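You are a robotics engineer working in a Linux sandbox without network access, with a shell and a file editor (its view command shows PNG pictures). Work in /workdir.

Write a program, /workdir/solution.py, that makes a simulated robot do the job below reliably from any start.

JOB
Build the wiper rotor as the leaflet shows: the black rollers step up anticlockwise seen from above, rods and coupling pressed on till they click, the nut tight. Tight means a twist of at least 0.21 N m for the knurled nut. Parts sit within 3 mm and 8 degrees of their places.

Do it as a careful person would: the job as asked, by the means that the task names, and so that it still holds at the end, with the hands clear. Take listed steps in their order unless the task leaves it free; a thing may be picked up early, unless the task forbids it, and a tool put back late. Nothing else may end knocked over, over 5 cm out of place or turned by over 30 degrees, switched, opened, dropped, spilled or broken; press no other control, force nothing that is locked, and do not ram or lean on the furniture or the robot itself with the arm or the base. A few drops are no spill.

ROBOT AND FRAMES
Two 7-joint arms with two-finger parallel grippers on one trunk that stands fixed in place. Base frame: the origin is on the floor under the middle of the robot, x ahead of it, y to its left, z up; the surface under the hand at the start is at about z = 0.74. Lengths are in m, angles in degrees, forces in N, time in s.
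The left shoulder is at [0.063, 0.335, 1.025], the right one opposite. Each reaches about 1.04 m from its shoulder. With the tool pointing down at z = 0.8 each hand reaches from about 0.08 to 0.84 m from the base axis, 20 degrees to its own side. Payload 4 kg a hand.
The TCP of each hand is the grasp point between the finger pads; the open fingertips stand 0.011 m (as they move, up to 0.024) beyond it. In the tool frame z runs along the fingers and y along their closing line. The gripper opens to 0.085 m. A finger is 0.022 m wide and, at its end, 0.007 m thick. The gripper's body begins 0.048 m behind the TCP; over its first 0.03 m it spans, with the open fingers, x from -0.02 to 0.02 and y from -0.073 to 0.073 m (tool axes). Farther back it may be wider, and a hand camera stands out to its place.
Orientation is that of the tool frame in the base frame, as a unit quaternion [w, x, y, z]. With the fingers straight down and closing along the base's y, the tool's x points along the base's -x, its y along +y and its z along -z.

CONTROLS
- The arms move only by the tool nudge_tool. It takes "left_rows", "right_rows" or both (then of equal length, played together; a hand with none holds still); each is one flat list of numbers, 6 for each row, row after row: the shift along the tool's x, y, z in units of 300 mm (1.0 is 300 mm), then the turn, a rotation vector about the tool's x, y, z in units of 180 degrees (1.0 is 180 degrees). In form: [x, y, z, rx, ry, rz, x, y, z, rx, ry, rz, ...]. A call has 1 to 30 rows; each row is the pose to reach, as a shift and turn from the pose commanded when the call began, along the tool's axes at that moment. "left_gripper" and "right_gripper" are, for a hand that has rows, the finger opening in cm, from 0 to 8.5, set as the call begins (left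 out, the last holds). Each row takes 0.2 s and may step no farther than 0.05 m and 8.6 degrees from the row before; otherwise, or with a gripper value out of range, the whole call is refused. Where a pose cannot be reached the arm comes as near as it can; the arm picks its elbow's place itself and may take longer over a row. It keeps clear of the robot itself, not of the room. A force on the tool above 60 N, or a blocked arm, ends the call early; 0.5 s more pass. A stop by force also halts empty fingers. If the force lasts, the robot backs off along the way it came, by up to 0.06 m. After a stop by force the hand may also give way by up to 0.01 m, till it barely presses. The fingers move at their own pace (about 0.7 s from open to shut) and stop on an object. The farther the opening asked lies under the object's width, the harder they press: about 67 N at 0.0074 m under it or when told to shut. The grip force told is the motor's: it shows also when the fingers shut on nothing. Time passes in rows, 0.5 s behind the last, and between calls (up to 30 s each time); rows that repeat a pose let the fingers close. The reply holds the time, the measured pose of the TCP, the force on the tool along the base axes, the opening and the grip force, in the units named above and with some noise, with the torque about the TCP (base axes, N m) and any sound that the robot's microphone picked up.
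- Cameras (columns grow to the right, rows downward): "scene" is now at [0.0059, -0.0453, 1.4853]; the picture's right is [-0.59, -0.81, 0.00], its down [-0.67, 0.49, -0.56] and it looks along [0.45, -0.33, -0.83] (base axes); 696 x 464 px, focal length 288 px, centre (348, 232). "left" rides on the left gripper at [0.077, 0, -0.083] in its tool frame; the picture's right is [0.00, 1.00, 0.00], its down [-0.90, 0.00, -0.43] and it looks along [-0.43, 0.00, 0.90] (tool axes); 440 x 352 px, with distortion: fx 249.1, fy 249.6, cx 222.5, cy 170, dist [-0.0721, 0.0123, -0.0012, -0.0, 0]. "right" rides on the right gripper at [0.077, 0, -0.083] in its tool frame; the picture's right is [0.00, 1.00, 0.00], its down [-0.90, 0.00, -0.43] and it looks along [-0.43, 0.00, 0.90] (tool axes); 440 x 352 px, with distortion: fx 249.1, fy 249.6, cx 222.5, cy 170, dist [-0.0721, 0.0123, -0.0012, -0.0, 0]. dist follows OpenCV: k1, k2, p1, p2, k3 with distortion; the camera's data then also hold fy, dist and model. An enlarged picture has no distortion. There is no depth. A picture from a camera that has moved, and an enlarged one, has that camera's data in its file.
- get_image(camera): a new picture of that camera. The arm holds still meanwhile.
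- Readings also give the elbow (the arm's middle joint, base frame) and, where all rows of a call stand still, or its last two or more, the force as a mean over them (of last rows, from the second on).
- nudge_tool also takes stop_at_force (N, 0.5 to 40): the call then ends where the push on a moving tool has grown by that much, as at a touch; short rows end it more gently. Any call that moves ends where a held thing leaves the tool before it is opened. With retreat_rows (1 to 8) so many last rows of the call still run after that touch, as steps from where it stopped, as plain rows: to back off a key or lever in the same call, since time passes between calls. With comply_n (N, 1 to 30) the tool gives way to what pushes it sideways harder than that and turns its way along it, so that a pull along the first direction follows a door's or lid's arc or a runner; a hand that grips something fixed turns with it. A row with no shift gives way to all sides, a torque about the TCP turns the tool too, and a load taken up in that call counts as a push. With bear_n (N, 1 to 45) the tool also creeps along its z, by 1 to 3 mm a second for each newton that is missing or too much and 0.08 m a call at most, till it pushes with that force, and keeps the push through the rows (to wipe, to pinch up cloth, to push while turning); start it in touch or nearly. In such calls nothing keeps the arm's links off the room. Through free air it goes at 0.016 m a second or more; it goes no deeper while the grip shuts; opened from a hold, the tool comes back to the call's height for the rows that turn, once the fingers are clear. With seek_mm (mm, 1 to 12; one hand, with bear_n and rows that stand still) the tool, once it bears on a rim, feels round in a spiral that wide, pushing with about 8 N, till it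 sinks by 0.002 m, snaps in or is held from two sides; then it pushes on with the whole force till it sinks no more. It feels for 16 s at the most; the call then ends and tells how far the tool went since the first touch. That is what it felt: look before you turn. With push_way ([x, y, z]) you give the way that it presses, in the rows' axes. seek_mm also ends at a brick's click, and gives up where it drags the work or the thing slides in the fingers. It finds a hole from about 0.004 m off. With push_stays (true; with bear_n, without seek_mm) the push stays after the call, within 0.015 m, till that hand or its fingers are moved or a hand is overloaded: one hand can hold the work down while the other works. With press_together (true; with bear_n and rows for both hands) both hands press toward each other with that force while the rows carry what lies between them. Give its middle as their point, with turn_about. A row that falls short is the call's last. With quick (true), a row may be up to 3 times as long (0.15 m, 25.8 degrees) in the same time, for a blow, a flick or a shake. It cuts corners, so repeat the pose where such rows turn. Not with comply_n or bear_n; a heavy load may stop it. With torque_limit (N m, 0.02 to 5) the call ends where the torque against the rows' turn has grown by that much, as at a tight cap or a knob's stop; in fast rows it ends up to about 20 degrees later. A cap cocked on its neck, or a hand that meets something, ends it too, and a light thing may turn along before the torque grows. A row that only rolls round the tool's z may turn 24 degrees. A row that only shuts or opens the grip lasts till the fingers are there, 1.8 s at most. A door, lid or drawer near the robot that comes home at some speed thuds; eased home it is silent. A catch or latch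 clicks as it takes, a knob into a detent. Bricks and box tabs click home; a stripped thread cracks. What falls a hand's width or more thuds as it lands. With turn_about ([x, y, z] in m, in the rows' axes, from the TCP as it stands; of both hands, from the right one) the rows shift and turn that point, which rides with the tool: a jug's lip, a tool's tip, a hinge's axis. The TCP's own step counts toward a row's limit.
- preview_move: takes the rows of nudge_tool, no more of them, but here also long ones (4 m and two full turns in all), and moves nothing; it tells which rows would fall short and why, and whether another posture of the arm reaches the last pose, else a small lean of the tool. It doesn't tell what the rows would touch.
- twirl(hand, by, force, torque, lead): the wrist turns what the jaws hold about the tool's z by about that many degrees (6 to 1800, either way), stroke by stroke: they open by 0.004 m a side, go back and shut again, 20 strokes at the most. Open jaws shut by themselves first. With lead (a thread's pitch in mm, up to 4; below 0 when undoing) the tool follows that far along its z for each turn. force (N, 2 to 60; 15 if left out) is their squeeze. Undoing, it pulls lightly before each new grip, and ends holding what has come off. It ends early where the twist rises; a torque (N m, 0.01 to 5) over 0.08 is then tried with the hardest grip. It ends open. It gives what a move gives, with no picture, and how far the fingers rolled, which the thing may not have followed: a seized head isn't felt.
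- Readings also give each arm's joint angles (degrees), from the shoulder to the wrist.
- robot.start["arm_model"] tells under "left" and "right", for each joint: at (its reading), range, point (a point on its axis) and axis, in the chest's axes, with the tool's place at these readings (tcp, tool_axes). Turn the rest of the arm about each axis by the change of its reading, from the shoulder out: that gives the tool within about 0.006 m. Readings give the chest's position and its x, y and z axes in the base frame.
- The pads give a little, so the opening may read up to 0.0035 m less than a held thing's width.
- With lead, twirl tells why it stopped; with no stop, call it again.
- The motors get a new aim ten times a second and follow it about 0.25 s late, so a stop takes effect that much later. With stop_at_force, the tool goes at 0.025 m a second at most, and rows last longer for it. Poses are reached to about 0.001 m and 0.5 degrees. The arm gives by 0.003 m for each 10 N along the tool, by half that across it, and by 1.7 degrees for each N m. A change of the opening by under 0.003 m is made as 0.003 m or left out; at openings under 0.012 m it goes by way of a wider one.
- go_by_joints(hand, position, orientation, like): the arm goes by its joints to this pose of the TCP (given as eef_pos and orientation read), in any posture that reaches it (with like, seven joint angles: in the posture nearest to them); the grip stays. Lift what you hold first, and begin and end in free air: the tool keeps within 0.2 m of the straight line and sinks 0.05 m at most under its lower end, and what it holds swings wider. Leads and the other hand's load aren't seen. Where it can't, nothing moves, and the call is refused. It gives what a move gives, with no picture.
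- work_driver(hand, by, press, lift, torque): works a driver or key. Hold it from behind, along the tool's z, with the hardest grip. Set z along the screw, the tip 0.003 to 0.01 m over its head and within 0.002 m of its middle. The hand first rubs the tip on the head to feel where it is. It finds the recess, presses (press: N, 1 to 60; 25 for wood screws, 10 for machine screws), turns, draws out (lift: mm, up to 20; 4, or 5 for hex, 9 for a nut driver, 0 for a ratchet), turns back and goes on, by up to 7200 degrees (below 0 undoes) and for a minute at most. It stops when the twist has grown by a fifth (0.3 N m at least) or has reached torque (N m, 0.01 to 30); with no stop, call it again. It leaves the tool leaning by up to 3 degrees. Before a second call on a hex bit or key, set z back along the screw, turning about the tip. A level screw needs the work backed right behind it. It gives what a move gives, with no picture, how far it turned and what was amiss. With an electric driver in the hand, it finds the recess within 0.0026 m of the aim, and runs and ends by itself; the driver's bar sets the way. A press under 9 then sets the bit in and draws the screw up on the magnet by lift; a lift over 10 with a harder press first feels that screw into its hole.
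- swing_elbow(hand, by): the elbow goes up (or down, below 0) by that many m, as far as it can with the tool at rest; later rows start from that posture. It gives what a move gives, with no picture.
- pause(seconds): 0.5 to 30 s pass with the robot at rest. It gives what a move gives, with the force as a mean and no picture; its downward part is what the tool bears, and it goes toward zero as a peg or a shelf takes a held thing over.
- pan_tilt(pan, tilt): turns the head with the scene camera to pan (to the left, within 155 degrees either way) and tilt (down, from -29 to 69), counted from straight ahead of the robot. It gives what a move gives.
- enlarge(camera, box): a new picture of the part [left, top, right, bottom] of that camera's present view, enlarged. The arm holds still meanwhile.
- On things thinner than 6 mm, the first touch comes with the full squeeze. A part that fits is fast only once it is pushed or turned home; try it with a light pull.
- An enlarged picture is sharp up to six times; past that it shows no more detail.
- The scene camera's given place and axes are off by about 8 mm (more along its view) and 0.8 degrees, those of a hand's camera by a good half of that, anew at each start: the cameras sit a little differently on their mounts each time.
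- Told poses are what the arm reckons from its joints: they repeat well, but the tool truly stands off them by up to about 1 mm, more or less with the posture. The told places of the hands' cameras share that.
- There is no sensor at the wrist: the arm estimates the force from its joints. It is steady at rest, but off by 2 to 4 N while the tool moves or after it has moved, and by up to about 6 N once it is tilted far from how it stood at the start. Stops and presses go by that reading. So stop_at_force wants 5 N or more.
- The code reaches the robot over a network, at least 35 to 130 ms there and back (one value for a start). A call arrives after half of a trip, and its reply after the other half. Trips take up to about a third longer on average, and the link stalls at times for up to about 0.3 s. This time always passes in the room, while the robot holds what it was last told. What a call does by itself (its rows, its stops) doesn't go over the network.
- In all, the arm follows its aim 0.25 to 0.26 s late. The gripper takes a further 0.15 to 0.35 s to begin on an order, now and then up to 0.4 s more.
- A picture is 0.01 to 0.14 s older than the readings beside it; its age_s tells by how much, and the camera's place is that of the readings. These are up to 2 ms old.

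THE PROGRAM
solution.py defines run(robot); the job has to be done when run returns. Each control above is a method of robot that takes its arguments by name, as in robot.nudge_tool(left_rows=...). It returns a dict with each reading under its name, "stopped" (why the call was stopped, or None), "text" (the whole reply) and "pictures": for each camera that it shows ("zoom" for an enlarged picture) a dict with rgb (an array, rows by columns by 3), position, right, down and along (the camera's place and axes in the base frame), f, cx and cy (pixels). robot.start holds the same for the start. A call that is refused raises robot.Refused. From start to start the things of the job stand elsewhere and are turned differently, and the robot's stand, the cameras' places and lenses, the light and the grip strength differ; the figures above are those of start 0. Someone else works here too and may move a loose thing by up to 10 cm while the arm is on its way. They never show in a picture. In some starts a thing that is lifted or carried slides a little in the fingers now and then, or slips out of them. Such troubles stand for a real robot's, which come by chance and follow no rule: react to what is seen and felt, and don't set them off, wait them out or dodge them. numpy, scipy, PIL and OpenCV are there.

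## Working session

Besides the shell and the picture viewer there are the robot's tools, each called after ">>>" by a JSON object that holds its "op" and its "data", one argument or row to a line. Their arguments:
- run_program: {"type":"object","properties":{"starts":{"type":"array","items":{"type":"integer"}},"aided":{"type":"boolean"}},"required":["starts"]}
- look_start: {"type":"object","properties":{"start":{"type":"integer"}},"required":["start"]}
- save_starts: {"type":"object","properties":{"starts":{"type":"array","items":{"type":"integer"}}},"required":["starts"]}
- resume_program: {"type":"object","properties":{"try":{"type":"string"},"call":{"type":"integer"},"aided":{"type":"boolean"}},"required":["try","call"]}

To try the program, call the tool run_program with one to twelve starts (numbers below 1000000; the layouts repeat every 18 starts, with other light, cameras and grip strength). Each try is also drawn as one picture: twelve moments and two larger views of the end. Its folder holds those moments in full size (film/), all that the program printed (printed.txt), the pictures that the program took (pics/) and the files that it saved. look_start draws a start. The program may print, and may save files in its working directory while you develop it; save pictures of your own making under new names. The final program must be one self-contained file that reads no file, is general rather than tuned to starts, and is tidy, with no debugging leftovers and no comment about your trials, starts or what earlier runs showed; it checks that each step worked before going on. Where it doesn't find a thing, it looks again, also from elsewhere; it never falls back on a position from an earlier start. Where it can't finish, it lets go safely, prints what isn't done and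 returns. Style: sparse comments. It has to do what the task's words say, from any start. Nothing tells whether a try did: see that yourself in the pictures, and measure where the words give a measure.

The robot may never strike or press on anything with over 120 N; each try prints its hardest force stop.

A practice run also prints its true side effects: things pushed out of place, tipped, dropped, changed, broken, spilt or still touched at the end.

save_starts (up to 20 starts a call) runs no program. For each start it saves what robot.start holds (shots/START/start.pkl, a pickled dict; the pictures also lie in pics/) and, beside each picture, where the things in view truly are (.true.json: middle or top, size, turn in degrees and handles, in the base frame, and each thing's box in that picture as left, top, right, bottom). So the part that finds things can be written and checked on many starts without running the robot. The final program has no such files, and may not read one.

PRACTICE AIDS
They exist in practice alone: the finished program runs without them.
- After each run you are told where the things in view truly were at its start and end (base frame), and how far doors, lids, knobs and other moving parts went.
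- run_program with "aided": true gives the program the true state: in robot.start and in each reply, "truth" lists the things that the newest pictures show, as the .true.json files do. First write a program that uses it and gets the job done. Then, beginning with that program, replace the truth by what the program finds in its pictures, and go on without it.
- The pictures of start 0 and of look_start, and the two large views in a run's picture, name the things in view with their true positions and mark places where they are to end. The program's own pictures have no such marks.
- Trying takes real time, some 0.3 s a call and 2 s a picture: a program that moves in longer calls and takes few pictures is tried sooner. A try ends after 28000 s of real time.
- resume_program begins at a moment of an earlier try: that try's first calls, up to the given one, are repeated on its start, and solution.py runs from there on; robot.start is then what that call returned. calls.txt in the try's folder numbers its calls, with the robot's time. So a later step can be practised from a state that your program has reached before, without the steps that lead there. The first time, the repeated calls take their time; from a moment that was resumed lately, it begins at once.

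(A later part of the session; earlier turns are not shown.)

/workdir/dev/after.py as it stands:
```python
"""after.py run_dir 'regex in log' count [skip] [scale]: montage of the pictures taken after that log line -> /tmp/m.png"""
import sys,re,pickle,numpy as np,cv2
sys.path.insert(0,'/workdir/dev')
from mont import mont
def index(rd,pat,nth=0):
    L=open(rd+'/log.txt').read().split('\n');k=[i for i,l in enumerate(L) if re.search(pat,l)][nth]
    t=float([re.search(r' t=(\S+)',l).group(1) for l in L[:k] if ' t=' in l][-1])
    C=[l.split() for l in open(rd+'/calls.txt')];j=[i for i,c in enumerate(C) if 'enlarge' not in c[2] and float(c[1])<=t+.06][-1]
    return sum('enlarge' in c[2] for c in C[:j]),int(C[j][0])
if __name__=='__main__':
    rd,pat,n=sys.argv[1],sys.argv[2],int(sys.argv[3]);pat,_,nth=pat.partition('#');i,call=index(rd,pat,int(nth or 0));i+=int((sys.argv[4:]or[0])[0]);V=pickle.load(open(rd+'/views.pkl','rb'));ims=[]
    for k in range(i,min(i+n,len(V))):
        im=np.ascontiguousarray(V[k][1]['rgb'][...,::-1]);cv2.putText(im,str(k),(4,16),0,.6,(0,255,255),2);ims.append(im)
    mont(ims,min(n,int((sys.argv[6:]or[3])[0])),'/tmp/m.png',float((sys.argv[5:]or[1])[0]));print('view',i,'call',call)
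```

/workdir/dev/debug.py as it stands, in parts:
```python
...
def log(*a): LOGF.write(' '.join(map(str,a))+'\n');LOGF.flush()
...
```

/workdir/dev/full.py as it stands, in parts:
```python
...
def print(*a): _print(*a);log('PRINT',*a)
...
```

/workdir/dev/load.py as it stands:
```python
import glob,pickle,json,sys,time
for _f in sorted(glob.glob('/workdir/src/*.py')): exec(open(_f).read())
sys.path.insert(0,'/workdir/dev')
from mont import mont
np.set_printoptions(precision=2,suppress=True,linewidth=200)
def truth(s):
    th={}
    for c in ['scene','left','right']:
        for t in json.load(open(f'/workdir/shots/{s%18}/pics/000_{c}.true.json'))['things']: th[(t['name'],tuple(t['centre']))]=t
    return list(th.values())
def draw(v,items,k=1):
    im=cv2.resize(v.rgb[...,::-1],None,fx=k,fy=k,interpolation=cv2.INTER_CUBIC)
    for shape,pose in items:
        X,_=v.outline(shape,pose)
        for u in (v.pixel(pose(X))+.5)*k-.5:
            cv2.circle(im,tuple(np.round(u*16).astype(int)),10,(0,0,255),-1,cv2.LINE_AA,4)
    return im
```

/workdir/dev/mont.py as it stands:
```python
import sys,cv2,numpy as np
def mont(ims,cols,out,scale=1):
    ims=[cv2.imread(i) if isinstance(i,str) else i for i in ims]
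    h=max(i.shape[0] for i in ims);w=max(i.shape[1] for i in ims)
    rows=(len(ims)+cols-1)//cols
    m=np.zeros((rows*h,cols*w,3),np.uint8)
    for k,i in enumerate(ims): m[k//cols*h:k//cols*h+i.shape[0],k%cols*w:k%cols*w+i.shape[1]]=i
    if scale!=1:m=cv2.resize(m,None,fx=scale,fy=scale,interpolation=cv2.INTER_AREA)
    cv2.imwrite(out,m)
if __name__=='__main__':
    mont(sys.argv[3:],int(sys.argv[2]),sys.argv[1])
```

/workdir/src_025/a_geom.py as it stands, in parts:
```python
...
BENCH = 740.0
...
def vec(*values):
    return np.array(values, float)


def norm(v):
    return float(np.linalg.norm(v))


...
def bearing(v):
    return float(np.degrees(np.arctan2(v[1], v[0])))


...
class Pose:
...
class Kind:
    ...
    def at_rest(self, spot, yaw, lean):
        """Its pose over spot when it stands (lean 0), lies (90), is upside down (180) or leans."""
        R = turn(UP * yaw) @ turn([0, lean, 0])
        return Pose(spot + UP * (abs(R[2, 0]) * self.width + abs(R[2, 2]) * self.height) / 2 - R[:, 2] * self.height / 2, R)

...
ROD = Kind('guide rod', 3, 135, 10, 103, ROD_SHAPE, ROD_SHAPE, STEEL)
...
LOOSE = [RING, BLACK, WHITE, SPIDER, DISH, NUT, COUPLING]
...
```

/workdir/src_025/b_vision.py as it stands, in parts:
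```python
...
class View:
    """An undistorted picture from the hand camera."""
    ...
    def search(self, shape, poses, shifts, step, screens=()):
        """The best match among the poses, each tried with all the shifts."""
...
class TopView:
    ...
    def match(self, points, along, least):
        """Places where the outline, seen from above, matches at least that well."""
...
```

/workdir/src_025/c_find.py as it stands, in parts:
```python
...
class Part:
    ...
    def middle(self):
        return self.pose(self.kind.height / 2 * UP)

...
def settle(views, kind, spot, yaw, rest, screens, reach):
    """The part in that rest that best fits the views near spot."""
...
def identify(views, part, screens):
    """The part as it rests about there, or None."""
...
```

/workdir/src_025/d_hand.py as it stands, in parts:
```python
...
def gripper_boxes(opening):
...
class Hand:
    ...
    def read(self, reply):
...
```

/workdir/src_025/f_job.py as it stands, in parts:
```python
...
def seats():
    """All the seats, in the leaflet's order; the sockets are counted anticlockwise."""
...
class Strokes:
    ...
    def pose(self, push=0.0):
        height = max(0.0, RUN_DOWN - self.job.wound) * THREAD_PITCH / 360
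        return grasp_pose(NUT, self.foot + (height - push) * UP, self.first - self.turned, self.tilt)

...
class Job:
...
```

View /tmp/m.png

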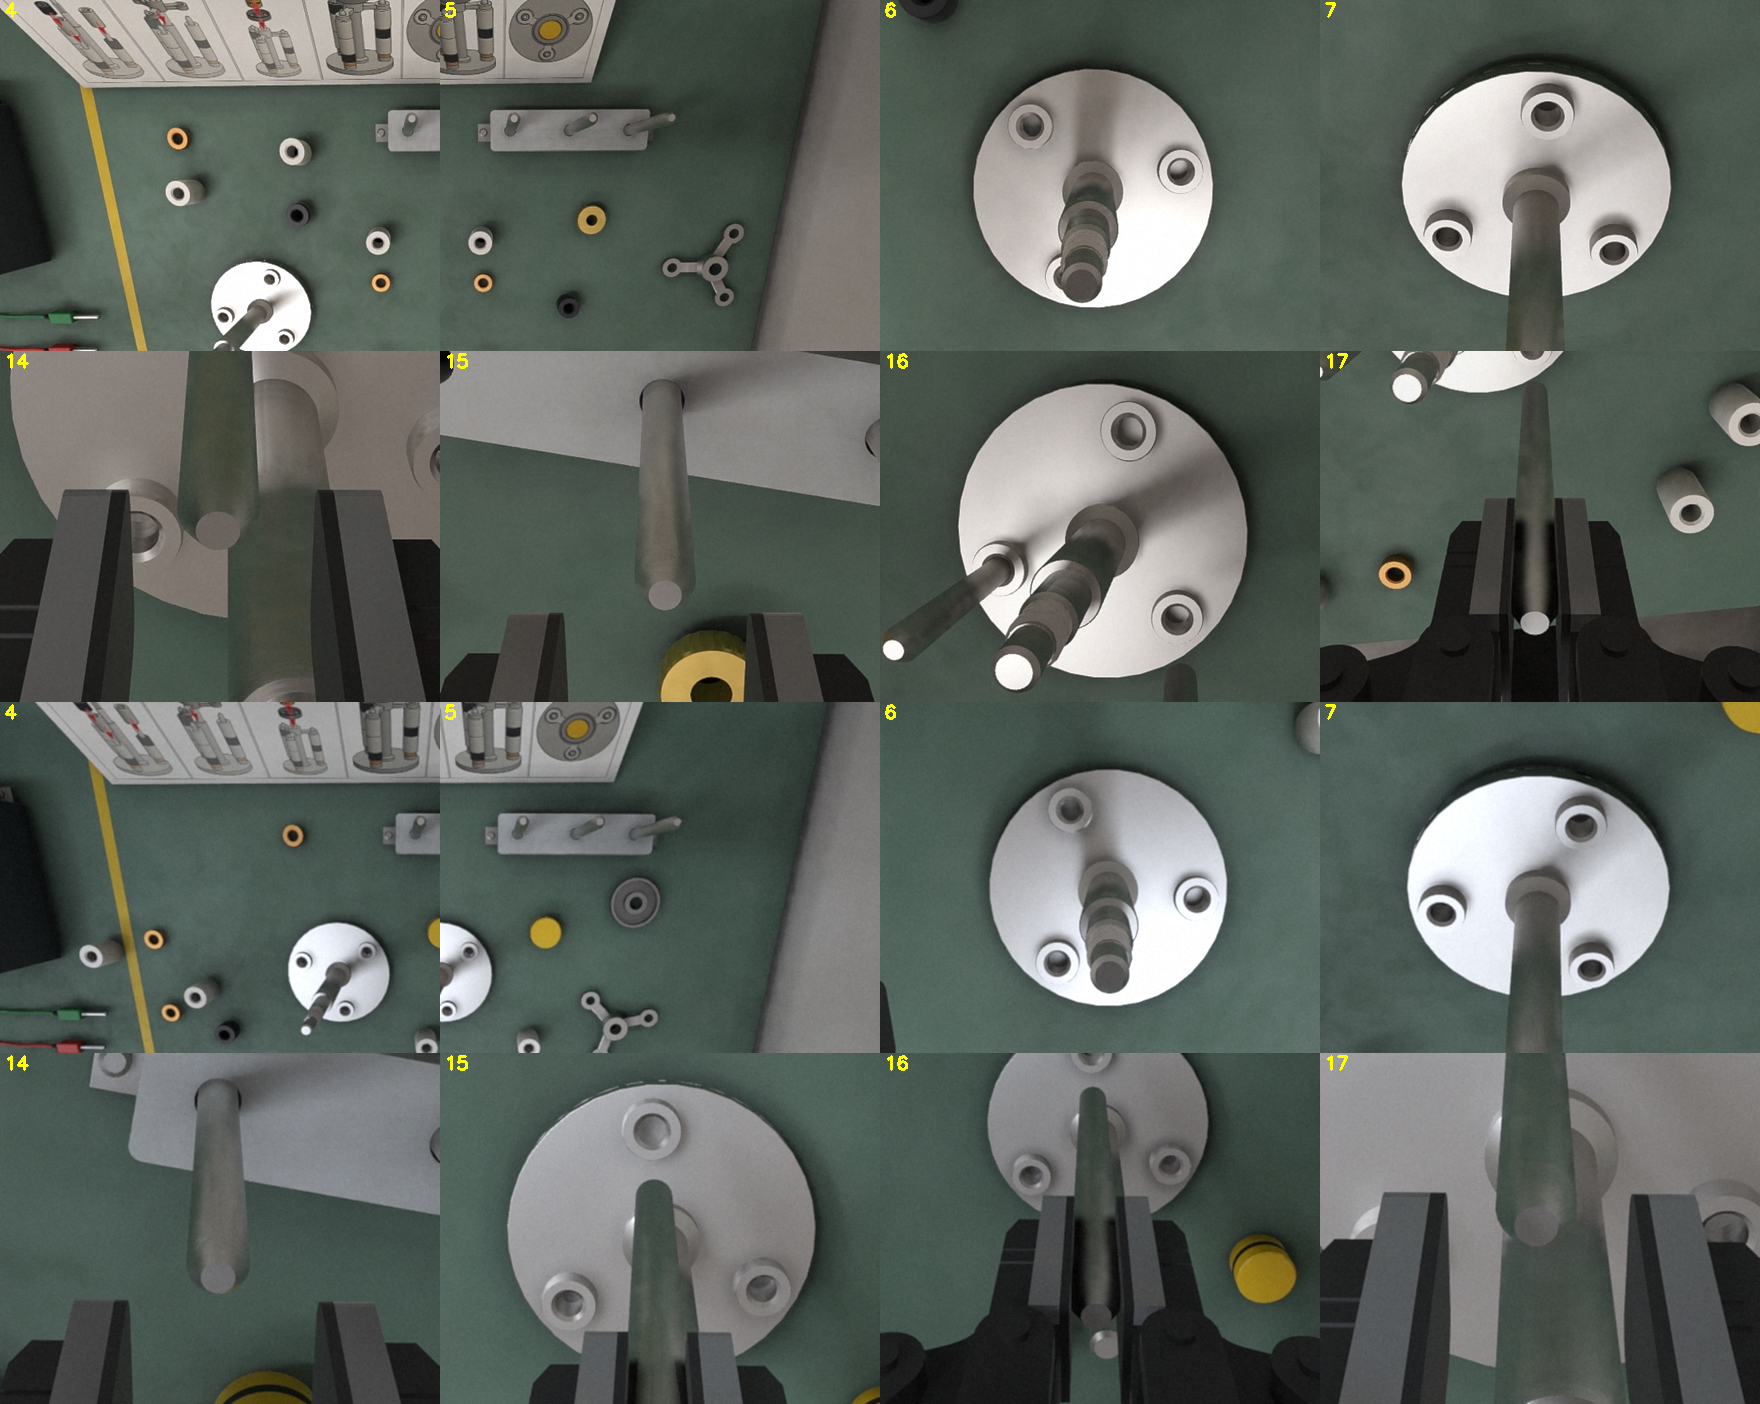

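```bash
cd /workdir && sed -i 's/c\[2\]/c[3]/g' dev/after.py && cat > dev/multi.sh <<'E'
#!/bin/bash
# multi.sh "run pat n skip" ... : one row each
cd /workdir; k=0; fs=""
for a in "$@"; do set -- $a; python dev/after.py runs/$1 "$2" $3 $4 ${SCALE:-1} $3; cp /tmp/m.png /tmp/r$k.png; fs="$fs /tmp/r$k.png"; k=$((k+1)); done
python dev/mont.py /tmp/m.png 1 $fs
E
chmod +x dev/multi.sh; SCALE=0.8 dev/multi.sh '026_start6 ^DROP 4 4' '026_start6 ^DROP 4 14' '026_start10 ^DROP 4 4' '026_start10 ^DROP 4 14'
```

```text
view 24 call 74
view 34 call 74
view 27 call 82
view 37 call 82
```

View /tmp/m.png

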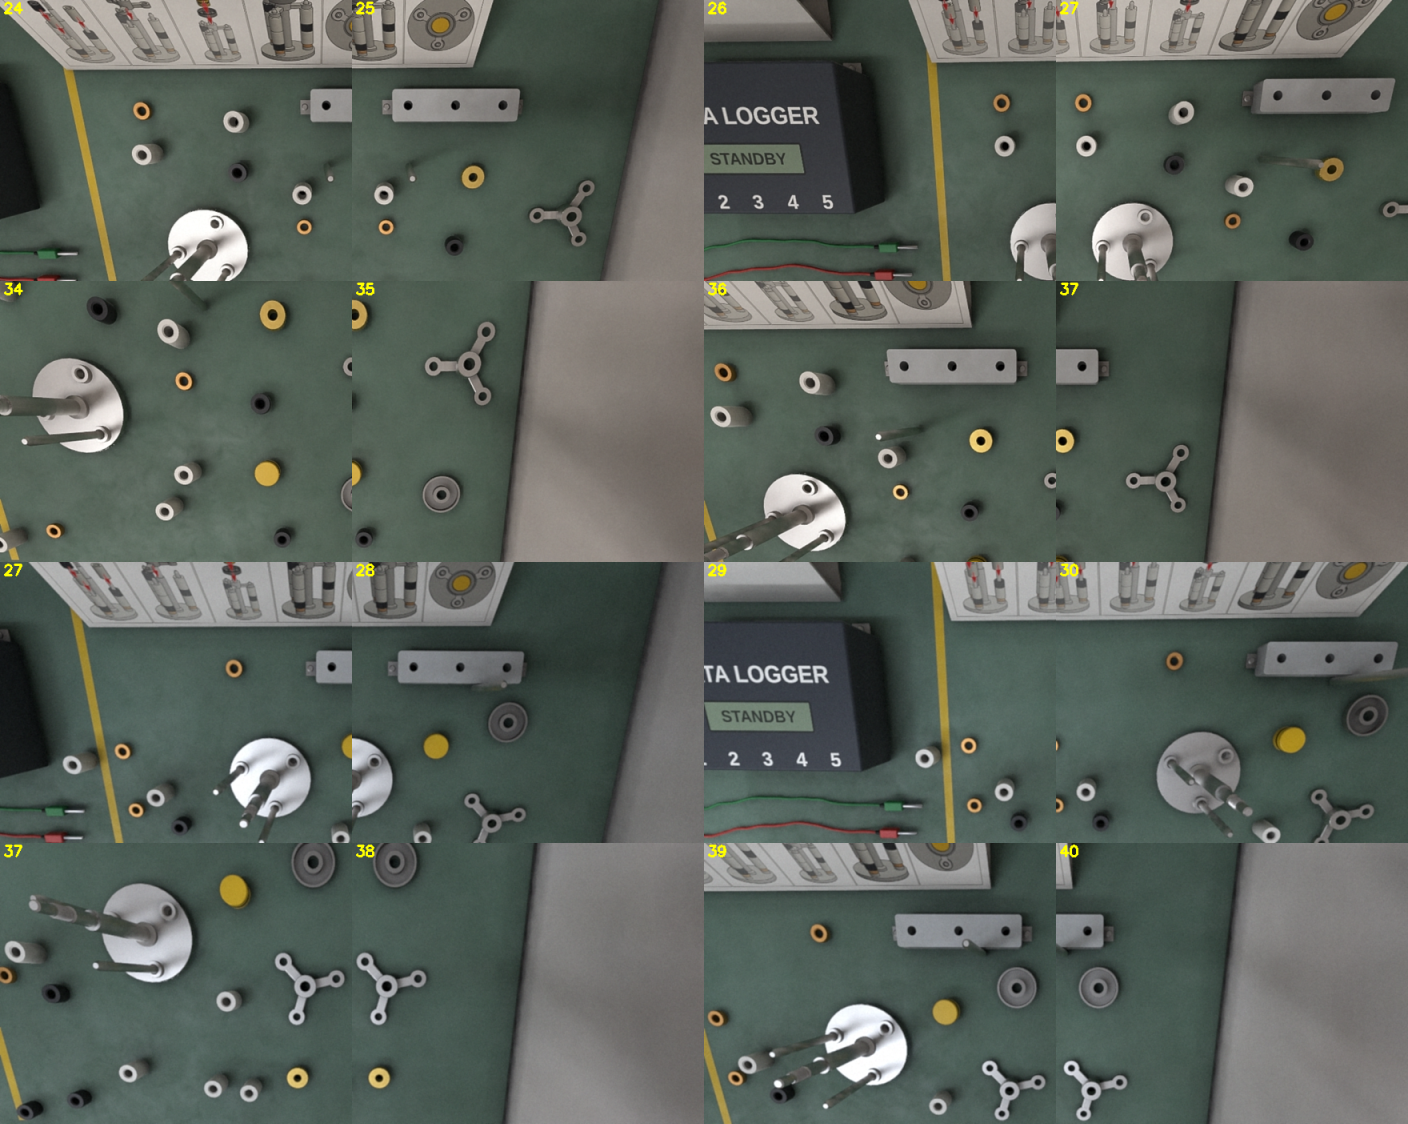

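```bash
cd /workdir && f() { awk "/$2/{f=1} f" runs/026_start$1/log.txt | grep "DROP\|PRINT\|TRUTH\|examine [a-z]\|turn \|landing\|^==\|play<grip<pick\|grasp\|round" | cut -c1-${4:-190} | head -$3; }; echo 8; f 8 'DROP top spider' 22; echo 9; f 9 '^== black roller in layer 3' 12;  echo 9b; f 9 '^DROP knurled' 12; echo 11; f 11 '^DROP top spider' 12
```

```text
8
DROP top spider [ 597.2 -194.7  989.5] rel rotor [-80.6  79.1 248.4]
PRINT top spider the move was cut short
TRUTH ('top spider', 587, -193, 750) {'size': [0.098, 0.088, 0.02], 'yaw': -38.0, 'tilt': 0, 'foot_top_z': [0.74, 0.76]}
  examine knurled nut 90 [ 567.  -482.7  756.1] 1.00 views 331 332 -> (90, array([ 566.3, -482. ,  756.4]), 152, 90)
  examine coupling 180 [527.5 -78.1 751.2] 1.00 views 332 335 -> (0, array([527.1, -78.8, 750.7]), 160, 0)
  round distr0(496,-130,1.0) top s0(594,-185,1.0) knurl90(566,-481,1.0) coupl0(527,-78,1.0)
  grasp [ 594.8 -185.6  740. ] [np.float64(1.9772583764536644) <<run_path>.Pose object at 0x7f2c3f9687d0>]
play<grip<pick t=2026.3 [ 593.3 -188.6  774.5] F [0.2 0.  0.7] w 30.0 g 37 
== distributor dish cpu 739
  grasp [ 496.5 -130.8  740. ] [np.float64(1.1250050359030896) <<run_path>.Pose object at 0x7f2c3f9dd1f0>]
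play<grip<pick t=2058.4 [ 497.5 -131.1  763.1] F [-0.3 -0.1  1. ] w 54.0 g 36 
== knurled nut cpu 740
  examine knurled nut 90 [ 566.3 -482.   756.4] 1.00 views 343 344 -> (90, array([ 566.8, -481.9,  756.4]), 152, 90)
  turn inf None
  examine knurled nut 90 [ 567.1 -482.2  756.1] 1.00 views 362 363 -> (90, array([ 566.6, -481.8,  756.4]), 152, 90)
  round coupl0(527,-78,1.0) knurl90(566,-481,1.0)
  examine knurled nut 90 [ 566.6 -481.8  756.4] 1.00 views 363 364 -> (90, array([ 566.6, -482.1,  756.4]), 152, 90)
  turn inf None
PRINT knurled nut no knurled nut is to be had
  examine knurled nut 90 [ 566.6 -482.1  756.4] 1.00 views 364 365 -> (90, array([ 566.6, -482. ,  756.4]), 152, 90)
  turn inf None
  examine knurled nut 90 [ 566.5 -482.3  756. ] 1.00 views 383 384 -> (90, array([ 566.8, -481.8,  756.3]), 152, 90)
9
== black roller in layer 3 of rod C cpu 382
  examine black roller 90 [491.7 119.8 752.7] 1.00 views 259 262 -> (90, array([491.9, 119.8, 752.8]), 38, 90)
  turn 7.7 (array([487.2, 116.1, 768. ]), array([ 20.4,  15.9, -96.6]))
play<grip<pick t=1609.2 [487.  115.6 778. ] F [0.2 0.2 0.4] w 40.3 g 0 
  examine black roller 90 [492.5 119.1 752.9] 1.00 views 280 283 -> (90, array([491.7, 119.8, 752.4]), 38, 90)
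  round distr0(452,-468,1.0) top s0(306,-310,1.0) coupl0(471,-274,1.0) knurl0(790,-421,1.0) black90(491,119,1.0)
PRINT black roller in layer 3 of rod C the fingers did not get hold of the black roller
  examine black roller 90 [491.7 119.8 752.4] 1.00 views 283 286 -> (90, array([491.8, 119.8, 752.4]), 38, 90)
  turn 7.7 (array([487. , 116.1, 767.7]), array([ 20.4,  15.9, -96.6]))
play<grip<pick t=1724.6 [486.3 115.5 777.5] F [-0.3 -1.4  2.7] w 39.6 g 0 
  examine black roller 90 [493.1 119.  752.9] 1.00 views 304 307 -> (90, array([491.7, 119.8, 752.4]), 38, 90)
  round distr0(452,-468,1.0) top s0(306,-311,1.0) knurl0(790,-421,1.0) coupl0(471,-274,1.0) black90(491,119,1.0)
9b
DROP knurled nut [ 718.1 -314.7  826.9] rel rotor [-146.3 -157.7   86.3]
PRINT knurled nut the move was cut short
  examine knurled nut 90 [330.8  48.1 756. ] 0.95 views 500 503 -> None
  examine knurled nut 90 [585.3  47.8 756. ] 0.95 views 503 506 -> None
  examine knurled nut 90 [269.   47.8 756. ] 0.80 views 506 509 -> None
  examine knurled nut 90 [288.2 126.4 756. ] 0.63 views 509 512 -> None
  examine knurled nut 90 [540.3  47.9 755.9] 0.62 views 512 515 -> None
  examine knurled nut 90 [491.8  48.  755.9] 0.62 views 515 518 -> None
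  round coupl0(471,-274,1.0)
  examine knurled nut 90 [500.5  47.9 755.9] 1.00 views 536 539 -> None
  examine knurled nut 90 [266.8  48.1 756. ] 0.74 views 539 542 -> None
  examine knurled nut 90 [336.1  48.  756. ] 0.70 views 542 545 -> None
11
DROP top spider [ 401.5 -436.1  860.2] rel rotor [-276.4   23.2  120.2]
PRINT top spider the move was cut short
  round distr0(270,-410,1.0) top s0(400,-441,1.0) knurl0(424,-306,1.0) coupl0(632,-365,1.0)
  grasp [ 400.2 -441.6  740. ] [np.float64(2.134789397199657) <<run_path>.Pose object at 0x7fcb9c731970>]
play<grip<pick t=2236.2 [ 400.4 -435.6  775.9] F [-2.2 -1.8  1.3] w 29.6 g 58 
PRINT top spider the top spider did not go home
PRINT top spider the rotor is not where it was
PRINT top spider the top spider did not go home
PRINT top spider the top spider did not go home
PRINT top spider the top spider did not go home
PRINT top spider the top spider did not go home
PRINT top spider the top spider did not go home
```

```bash
cd /workdir && grep -n -A12 "turn 7.7" runs/026_start9/log.txt | head -16 | cut -c1-180; echo; awk '/^DROP top spider/{f=1} f' runs/026_start11/log.txt | awk '/grip<pick/{f=1} f' | head -34 | cut -c1-170; SCALE=0.8 dev/multi.sh '026_start9 turn.7.7 4 -3' '026_start9 ^DROP.knurled 4 3' '026_start11 did.not.go.home 4 -3' '026_start8 ^==.knurled 4 -1'
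```

```text
1345:  turn 7.7 (array([487.2, 116.1, 768. ]), array([ 20.4,  15.9, -96.6]))
1346-play<go<_go2 t=1599.9 [466.7 170.1 970.4] F [-1.7 -1.9  0.8] w 40.3 g 0 
1347-jump<_j<travel t=1604.4 [487.4 116.  874.9] F [-0.5 -1.2  0.2] w 40.3 g 0  [ 48  40   0  82   3  42 -12]
1348-play<go<_go2 t=1605.6 [487.1 116.  812.3] F [-0.5 -0.9  0.1] w 40.3 g 0 
1349-play<go<_go2 t=1608.2 [487.7 116.8 777.9] F [ 0.7 -0.4 -0.1] w 40.3 g 0 3 (right hand): the force on the tool changed by as much as 
1350-play<grip<pick t=1609.2 [487.  115.6 778. ] F [0.2 0.2 0.4] w 40.3 g 0 
1351-play<go<_go2 t=1610.6 [487.1 116.3 827.7] F [-0.7 -0.5 -0.2] w 40.3 g 0 
1352-play<go<_go2 t=1612.0 [487.1 115.8 827.7] F [-0.8 -2.5  0.2] w 85.1 g 0 
1353-jump<_j<travel t=1615.1 [ 320.4 -170.3 1120.8] F [-0.9 -0.7 -1.8] w 85.1 g 0  [ 36  -6   0  99   5  80 -36]
1354-jump<_j<travel t=1617.1 [ 470.1 -170.1 1120.3] F [-0.8  1.9  0.6] w 85.1 g 0  [ 24  12   0  80   3  81 -24]
1355-jump<_j<travel t=1619.6 [ 620.  -170.5 1119.1] F [-0.3 -0.3  0. ] w 85.1 g 0  [ 18  33   2  48   1  91 -16]
1356-  stock False trim [-0.   0.1  0.9  0.1  0.2  0.5] distr(453,-469,1.0) coupl(471,-274,1.0) knurl(790,-422,1.0) top s(306,-310,0.9) black(499,103,0.5)
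1357-jump<_j<travel t=1633.9 [ 600.    30.  1119.5] F [-0.7  0.9  0.2] w 85.1 g 0  [ 36  48   3  20   2 103 -34]
--
1449:  turn 7.7 (array([487. , 116.1, 767.7]), array([ 20.4,  15.9, -96.6]))
1450-play<go<_go2 t=1715.6 [467.3 169.5 958.4] F [-1.6  0.1 -0.2] w 39.6 g 0 

play<grip<pick t=2236.2 [ 400.4 -435.6  775.9] F [-2.2 -1.8  1.3] w 29.6 g 58 
play<go<_go2 t=2237.5 [ 399.9 -436.3  799.9] F [-0.6  0.  -3. ] w 29.6 g 57 
play<go<_go2 t=2239.8 [ 399.7 -426.   990.6] F [ 0.7 -0.8 -3.1] w 29.6 g 58 
jump<_j<travel t=2246.6 [ 519.3 -187.7  993.6] F [-1.8 -0.4 -2.8] w 29.6 g 58  [ 12  31   1  76 -10  81 -49]
  [862] fit measure_rotor [ 515.5 -182.2  740.1] y 70.9 d [-0.1 -0.1  0.1] [0.  0.  0.5] sup 0.86
  [863] fit see_held [ 516.4 -184.7  959.1] y -49.6 d [ 0.6  0.6 -0.1] [-0.  -0.  -0.2] sup 0.95 1.00 1.00 0.82 0.92
play<line_up<_l t=2248.4 [ 518.5 -185.1  971.7] F [-0.6  0.7 -3.1] w 29.6 g 57 
  lined [240.   0.] foot [ 0.4  0.1 73.5] grip [ 3.  -0.5 35.3]
  gap 73.5
play<go<_go2 t=2251.8 [ 519.  -185.2  916.1] F [ 1.3 -1.9 -5.6] w 29.2 g 58 3 (right hand): the force on the tool changed by as much as 
  gap 17.9
play<go<_go2 t=2253.0 [ 519.3 -185.3  915.2] F [ 1.1 -0.8 -4. ] w 29.2 g 58 2 (right hand): the force on the tool changed by as much as 
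  gap 17.0
play<bear<insert t=2263.7 [ 509.9 -182.4  914.6] F [ -2.2 -10.    5.6] w 29.2 g 58 
  gap 16.3
play<bear<unload t=2265.5 [ 509.5 -180.7  915. ] F [-0.4 -8.4 -0.2] w 29.2 g 58 
  gap 16.7
play<go<_go2 t=2267.4 [ 508.2 -176.8  998.7] F [ 0.4 -1.6 -2.9] w 29.2 g 58 
PRINT top spider the top spider did not go home
jump<_j<travel t=2273.5 [ 516.7 -178.3  994.1] F [-1.4 -1.3 -2.7] w 29.2 g 58  [24 31  0 76  9 81 54]
  [864] fit measure_rotor [ 508.9 -176.8  740. ] y 70.8 d [-0.2  0.1 -0.1] [ 0.   0.  -0.2] sup 0.26
  [865] fit measure_rotor [ 510.2 -175.7  740.9] y 79.2 d [ 0.2 -0.3  0.8] [ 0.  -0.   0.3] sup 0.45
PRINT top spider the rotor is not where it was
jump<_j<travel t=2282.1 [ 504.6 -169.6  994.7] F [-1.  -2.1 -2.1] w 29.2 g 58  [26 30  0 77  9 80 52]
  [866] fit measure_rotor [ 503.3 -173.9  741.8] y 70.1 d [ 0.6 -0.1  1.8] [0.  0.  0.2] sup 0.69
jump<_j<travel t=2284.8 [ 623.1 -193.2  993.7] F [-1.8  0.1 -3.7] w 29.2 g 58  [19 45  1 50  9 92 60]
  [867] fit see_held [ 621.4 -197.9  959.6] y 65.4 d [-0.9 -0.5  0.6] [-1.7  2.1 -4.4] sup 0.95 0.94 1.00 0.93 0.83
  [868] fit see_held [ 621.4 -197.7  959.7] y 68.6 d [ 0.4 -0.3  0.1] [-1.2 -0.8 -1.2] sup 0.49 0.94 1.00 0.18 0.21
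  [869] fit see_held [ 620.1 -201.9  956.8] y 70.1 d [ 0.5 -0.3  0.8] [-0.   0.5  0.3] sup 0.47 0.85 1.00 0.14 0.12
  [870] fit see_held [ 622.8 -193.4  962.9] y 68.3 d [-1.9 -1.1  0.4] [-2.8  3.9 -1.4] sup 0.62 0.76 1.00 0.20 0.21
jump<_j<travel t=2288.0 [ 505.  -169.7  993.8] F [-0.6  0.  -2.8] w 29.2 g 58  [23 29 -2 78  9 79 56]
  [871] fit measure_rotor [ 503.3 -173.8  742.9] y 70.1 d [0.  0.1 1.1] [ 0.  0. -0.] sup 0.74
play<line_up<_l t=2289.6 [ 504.1 -170.3  973.6] F [-1.4  0.5 -2.3] w 29.2 g 58 
  lined [0. 0.] foot [-0.6  0.6 72.9] grip [ 1.9 -0.2 34.9]
view 258 call 778
view 485 call 1247
view 348 call 1016
view 341 call 1000
```

View /tmp/m.png

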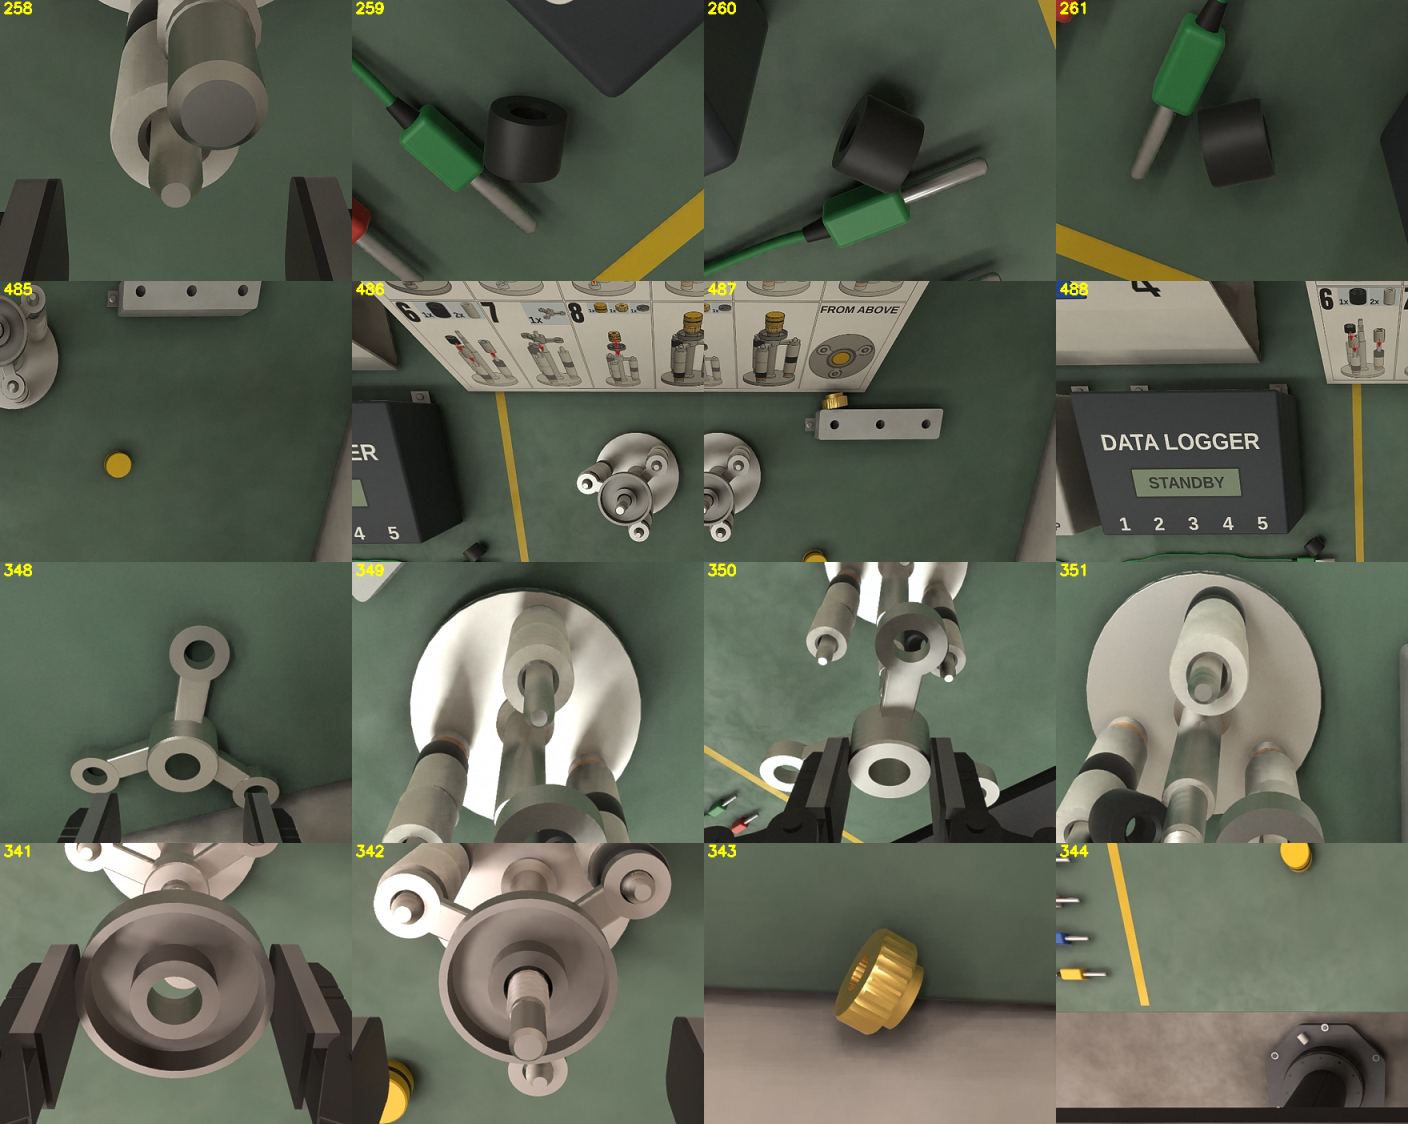

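```bash
cd /workdir
cat > dev/t16.py <<'E'
exec(open('/workdir/dev/load.py').read())
import re
K={k.label:k for k in LOOSE+[ROD]};K5={k[:5]:v for k,v in K.items()}
def loadviews(run):
    V=pickle.load(open(run+'/views.pkl','rb'))
    def get(a,b):
        out=[]
        for x in V[a:b]:
            v=View(x[1],x[2]);v.boxes=np.delete(gripper_boxes(x[3]),range(1,7),0);out.append(v)
        return out
    return get
def jobat(run,L,i):
    """a Job as it was at log line i"""
    S=dict(pickle.load(open(run+'/states.pkl','rb')));name=[l for l in L[:i] if l.startswith('== ')][-1][3:].split(' cpu')[0];s=S[name]
    j=Job.__new__(Job);P=lambda v:Pose(v[0],np.array(v[1]));j.rotor,j.rack,j.leaflet=P(s['rotor']),P(s['rack']),P(s['leaflet']);j.held=None;j.done=s['done'];j.fitted=seats()[:j.done]
    j.parts=[Part(K[l],P(p),m) for l,p,m in s['parts']];j.missed=[];j.bumps=[];j.upset=True;j.slot=vec(*s['slot']);j.lost=None
    return j,name
def cases(pattern):
    for run in sorted(glob.glob('/workdir/runs/'+pattern)):
        L=open(run+'/log.txt').read().split('\n');get=loadviews(run)
        for i,l in enumerate(L):
            m=re.match(r'  examine (.*?) (\d+) \[(.*?)\] (\S+) views (\d+) (\d+) -> (.*)',l)
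            if not m or m[5]==m[6]: continue
            kind=K[m[1]];mid=vec(*m[3].split());j,name=jobat(run,L,i)
            stock=[x for x in L[:i] if x.startswith('  stock')][-1];now=[vec(float(x),float(y),BENCH) for a,x,y in re.findall(r'([a-z][a-z ]{4})\d*\((-?\d+),(-?\d+),',stock)]
            j.parts=[p for p in j.parts if norm((p.middle-mid)[:2])>15 and (p.kind is ROD and p.pose.p[1]<j.slot[1]-70 or any(norm((p.pose.p-q)[:2])<8 for q in now))]
            yaw=0
            if kind is ROD:
                y=[re.search(r' y (\S+)',x) for x in L[i-3:i] if 'fit settle' in x];yaw=float(y[-1][1]) if y else 0
            yield run[14:],int(m[5]),get(int(m[5]),int(m[6])),Part(kind,kind.at_rest(vec(*mid[:2],BENCH),yaw,int(m[2]))),j,m[7]
if __name__=='__main__':
    out=[]
    for run,a,views,part,j,res in cases(sys.argv[1]):
        screens=j.screens()+[p.screen for p in j.parts];kind=part.kind;spot=vec(*part.middle[:2],BENCH)
        if kind is ROD: best=settle(views,kind,spot,bearing(part.pose.R[:,2]),90,screens,20)
        else:
            if res=='None': continue
            r=re.match(r'\((\d+), array.*\), (-?\d+), ',res);best=settle(views,kind,spot,int(r[2]),int(r[1]),screens,8)
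        out.append((kind.label,res=='None',round(best.merit,2),run[9:],a))
    for k in K:
        print(k,[(m,r,a) if m<.85 else m for kk,no,m,r,a in sorted(out) if kk==k and not no],'NONE',[(m,r,a) for kk,no,m,r,a in sorted(out) if kk==k and no])
E
time python dev/t16.py '026*' | sed 's/np.float64//g'
```

```text
thrust ring [(0.88), (0.93), (0.95), (0.98), (0.98), (0.98), (0.98), (0.98), (0.99), (0.99), (0.99), (0.99), (0.99)] NONE []
black roller [((0.6), '11', 257), (0.93), (0.93), (0.95), (0.95), (0.95), (0.95), (0.95), (0.95), (0.95), (0.95), (0.95), (0.95), (0.95), (0.96), (0.96), (0.96), (0.96), (0.96), (0.96), (0.97), (0.97), (0.97), (0.97), (0.99), (0.99), (1.0)] NONE []
white roller [((0.81), '0', 143), (0.89), (0.9), (0.91), (0.91), (0.91), (0.92), (0.93), (0.93), (0.93), (0.93), (0.93), (0.93), (0.93), (0.93), (0.94), (0.94), (0.94), (0.94), (0.94), (0.94), (0.94), (0.95), (0.95), (0.95), (0.95), (0.95), (0.95), (0.95), (0.95), (0.95), (0.95), (0.95), (0.96), (0.96), (0.96), (0.96), (0.96), (0.96), (0.96), (0.96), (0.96), (0.96), (0.96), (0.96), (0.97), (0.97), (0.97), (0.97), (0.97), (0.97), (0.97), (0.97), (0.97), (0.97), (0.97), (0.97), (0.97), (0.97), (0.97), (0.98), (0.98), (0.98), (0.98), (0.98), (0.98), (0.98), (0.98)] NONE []
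top spider [] NONE []
distributor dish [((0.69), '0', 291), ((0.7), '14', 306), ((0.8), '3', 351), ((0.8), '9', 474), ((0.82), '11', 387)] NONE []
knurled nut [((0.71), '12', 162), ((0.72), '12', 58), ((0.72), '12', 125), ((0.72), '12', 189), (0.87), (0.87), (0.88), (0.9), (0.95), (0.95), (0.96), (0.97), (0.97), (0.97), (0.97), (0.97), (0.98), (0.98), (0.99)] NONE []
coupling [((0.74), '0', 351), (0.87), (0.9), (0.91), (0.92), (0.96), (0.96), (0.97), (0.97), (0.98), (0.99)] NONE []
guide rod [((0.49), '6', 137), ((0.5), '6', 65), ((0.52), '6', 134), ((0.53), '6', 182), ((0.54), '6', 68), ((0.67), '14', 46), ((0.69), '14', 33), ((0.71), '2', 47), ((0.74), '9', 74), ((0.75), '9', 71), ((0.76), '14', 70), ((0.77), '14', 76), ((0.78), '2', 37), ((0.79), '14', 73), ((0.79), '2', 44), ((0.81), '9', 77), ((0.83), '9', 47), ((0.84), '9', 44), (0.86)] NONE [((0.37), '12', 156), ((0.38), '12', 159), ((0.46), '6', 41), ((0.49), '6', 185), ((0.62), '12', 186), ((0.69), '12', 81), ((0.69), '12', 153), ((0.72), '12', 122), ((0.73), '12', 55)]
real	1m10.102s
user	1m9.153s
sys	0m1.320s
```

```bash
cd /workdir && cat > dev/t17.py <<'E'
exec(open('/workdir/dev/t16.py').read().split("if __name__")[0])
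ims=[]
for arg in sys.argv[1:]:
    s,a0=arg.split(':')
    for run,a,views,part,j,res in cases(s):
        if a!=int(a0): continue
        screens=j.screens()+[p.screen for p in j.parts];t0=time.time();p=identify(views,part,screens)
        print(run,a,part.kind.label,res[:50],'->',p and (p.middle,'lean %.0f'%p.pose.lean,'yaw %.0f'%bearing(p.pose.R[:,2]),'m %.2f'%p.merit,p.askew),'%.1fs'%(time.time()-t0))
        ims+=[draw(v,[(p.kind.body,p.pose)] if p else []) for v in views]+[np.zeros((9,9,3),np.uint8)]*(3-len(views))
mont(ims,3,'/tmp/m.png',.8 if len(ims)>9 else 1)
E
python dev/t17.py 026_start11:257 026_start0:143 026_start0:351 026_start12:55
```

```text
026_start11 257 black roller (90, array([ 182.3, -450.3,  752.9]), 144, 90) -> (array([ 182.25, -450.26,  752.93]), 'lean 90', 'yaw 144', 'm 0.66', np.False_) 0.7s
026_start0 143 white roller (90, array([ 359.4, -216.9,  752.4]), -12, 90) -> (array([ 359.43, -216.93,  752.42]), 'lean 90', 'yaw -12', 'm 0.81', np.False_) 2.9s
026_start0 351 coupling (0, array([174.5, -24.4, 749.6]), -44, 0) -> (array([174.57, -24.4 , 749.62]), 'lean 0', 'yaw -17', 'm 0.73', np.False_) 7.7s
026_start12 55 guide rod None -> None 0.5s
```

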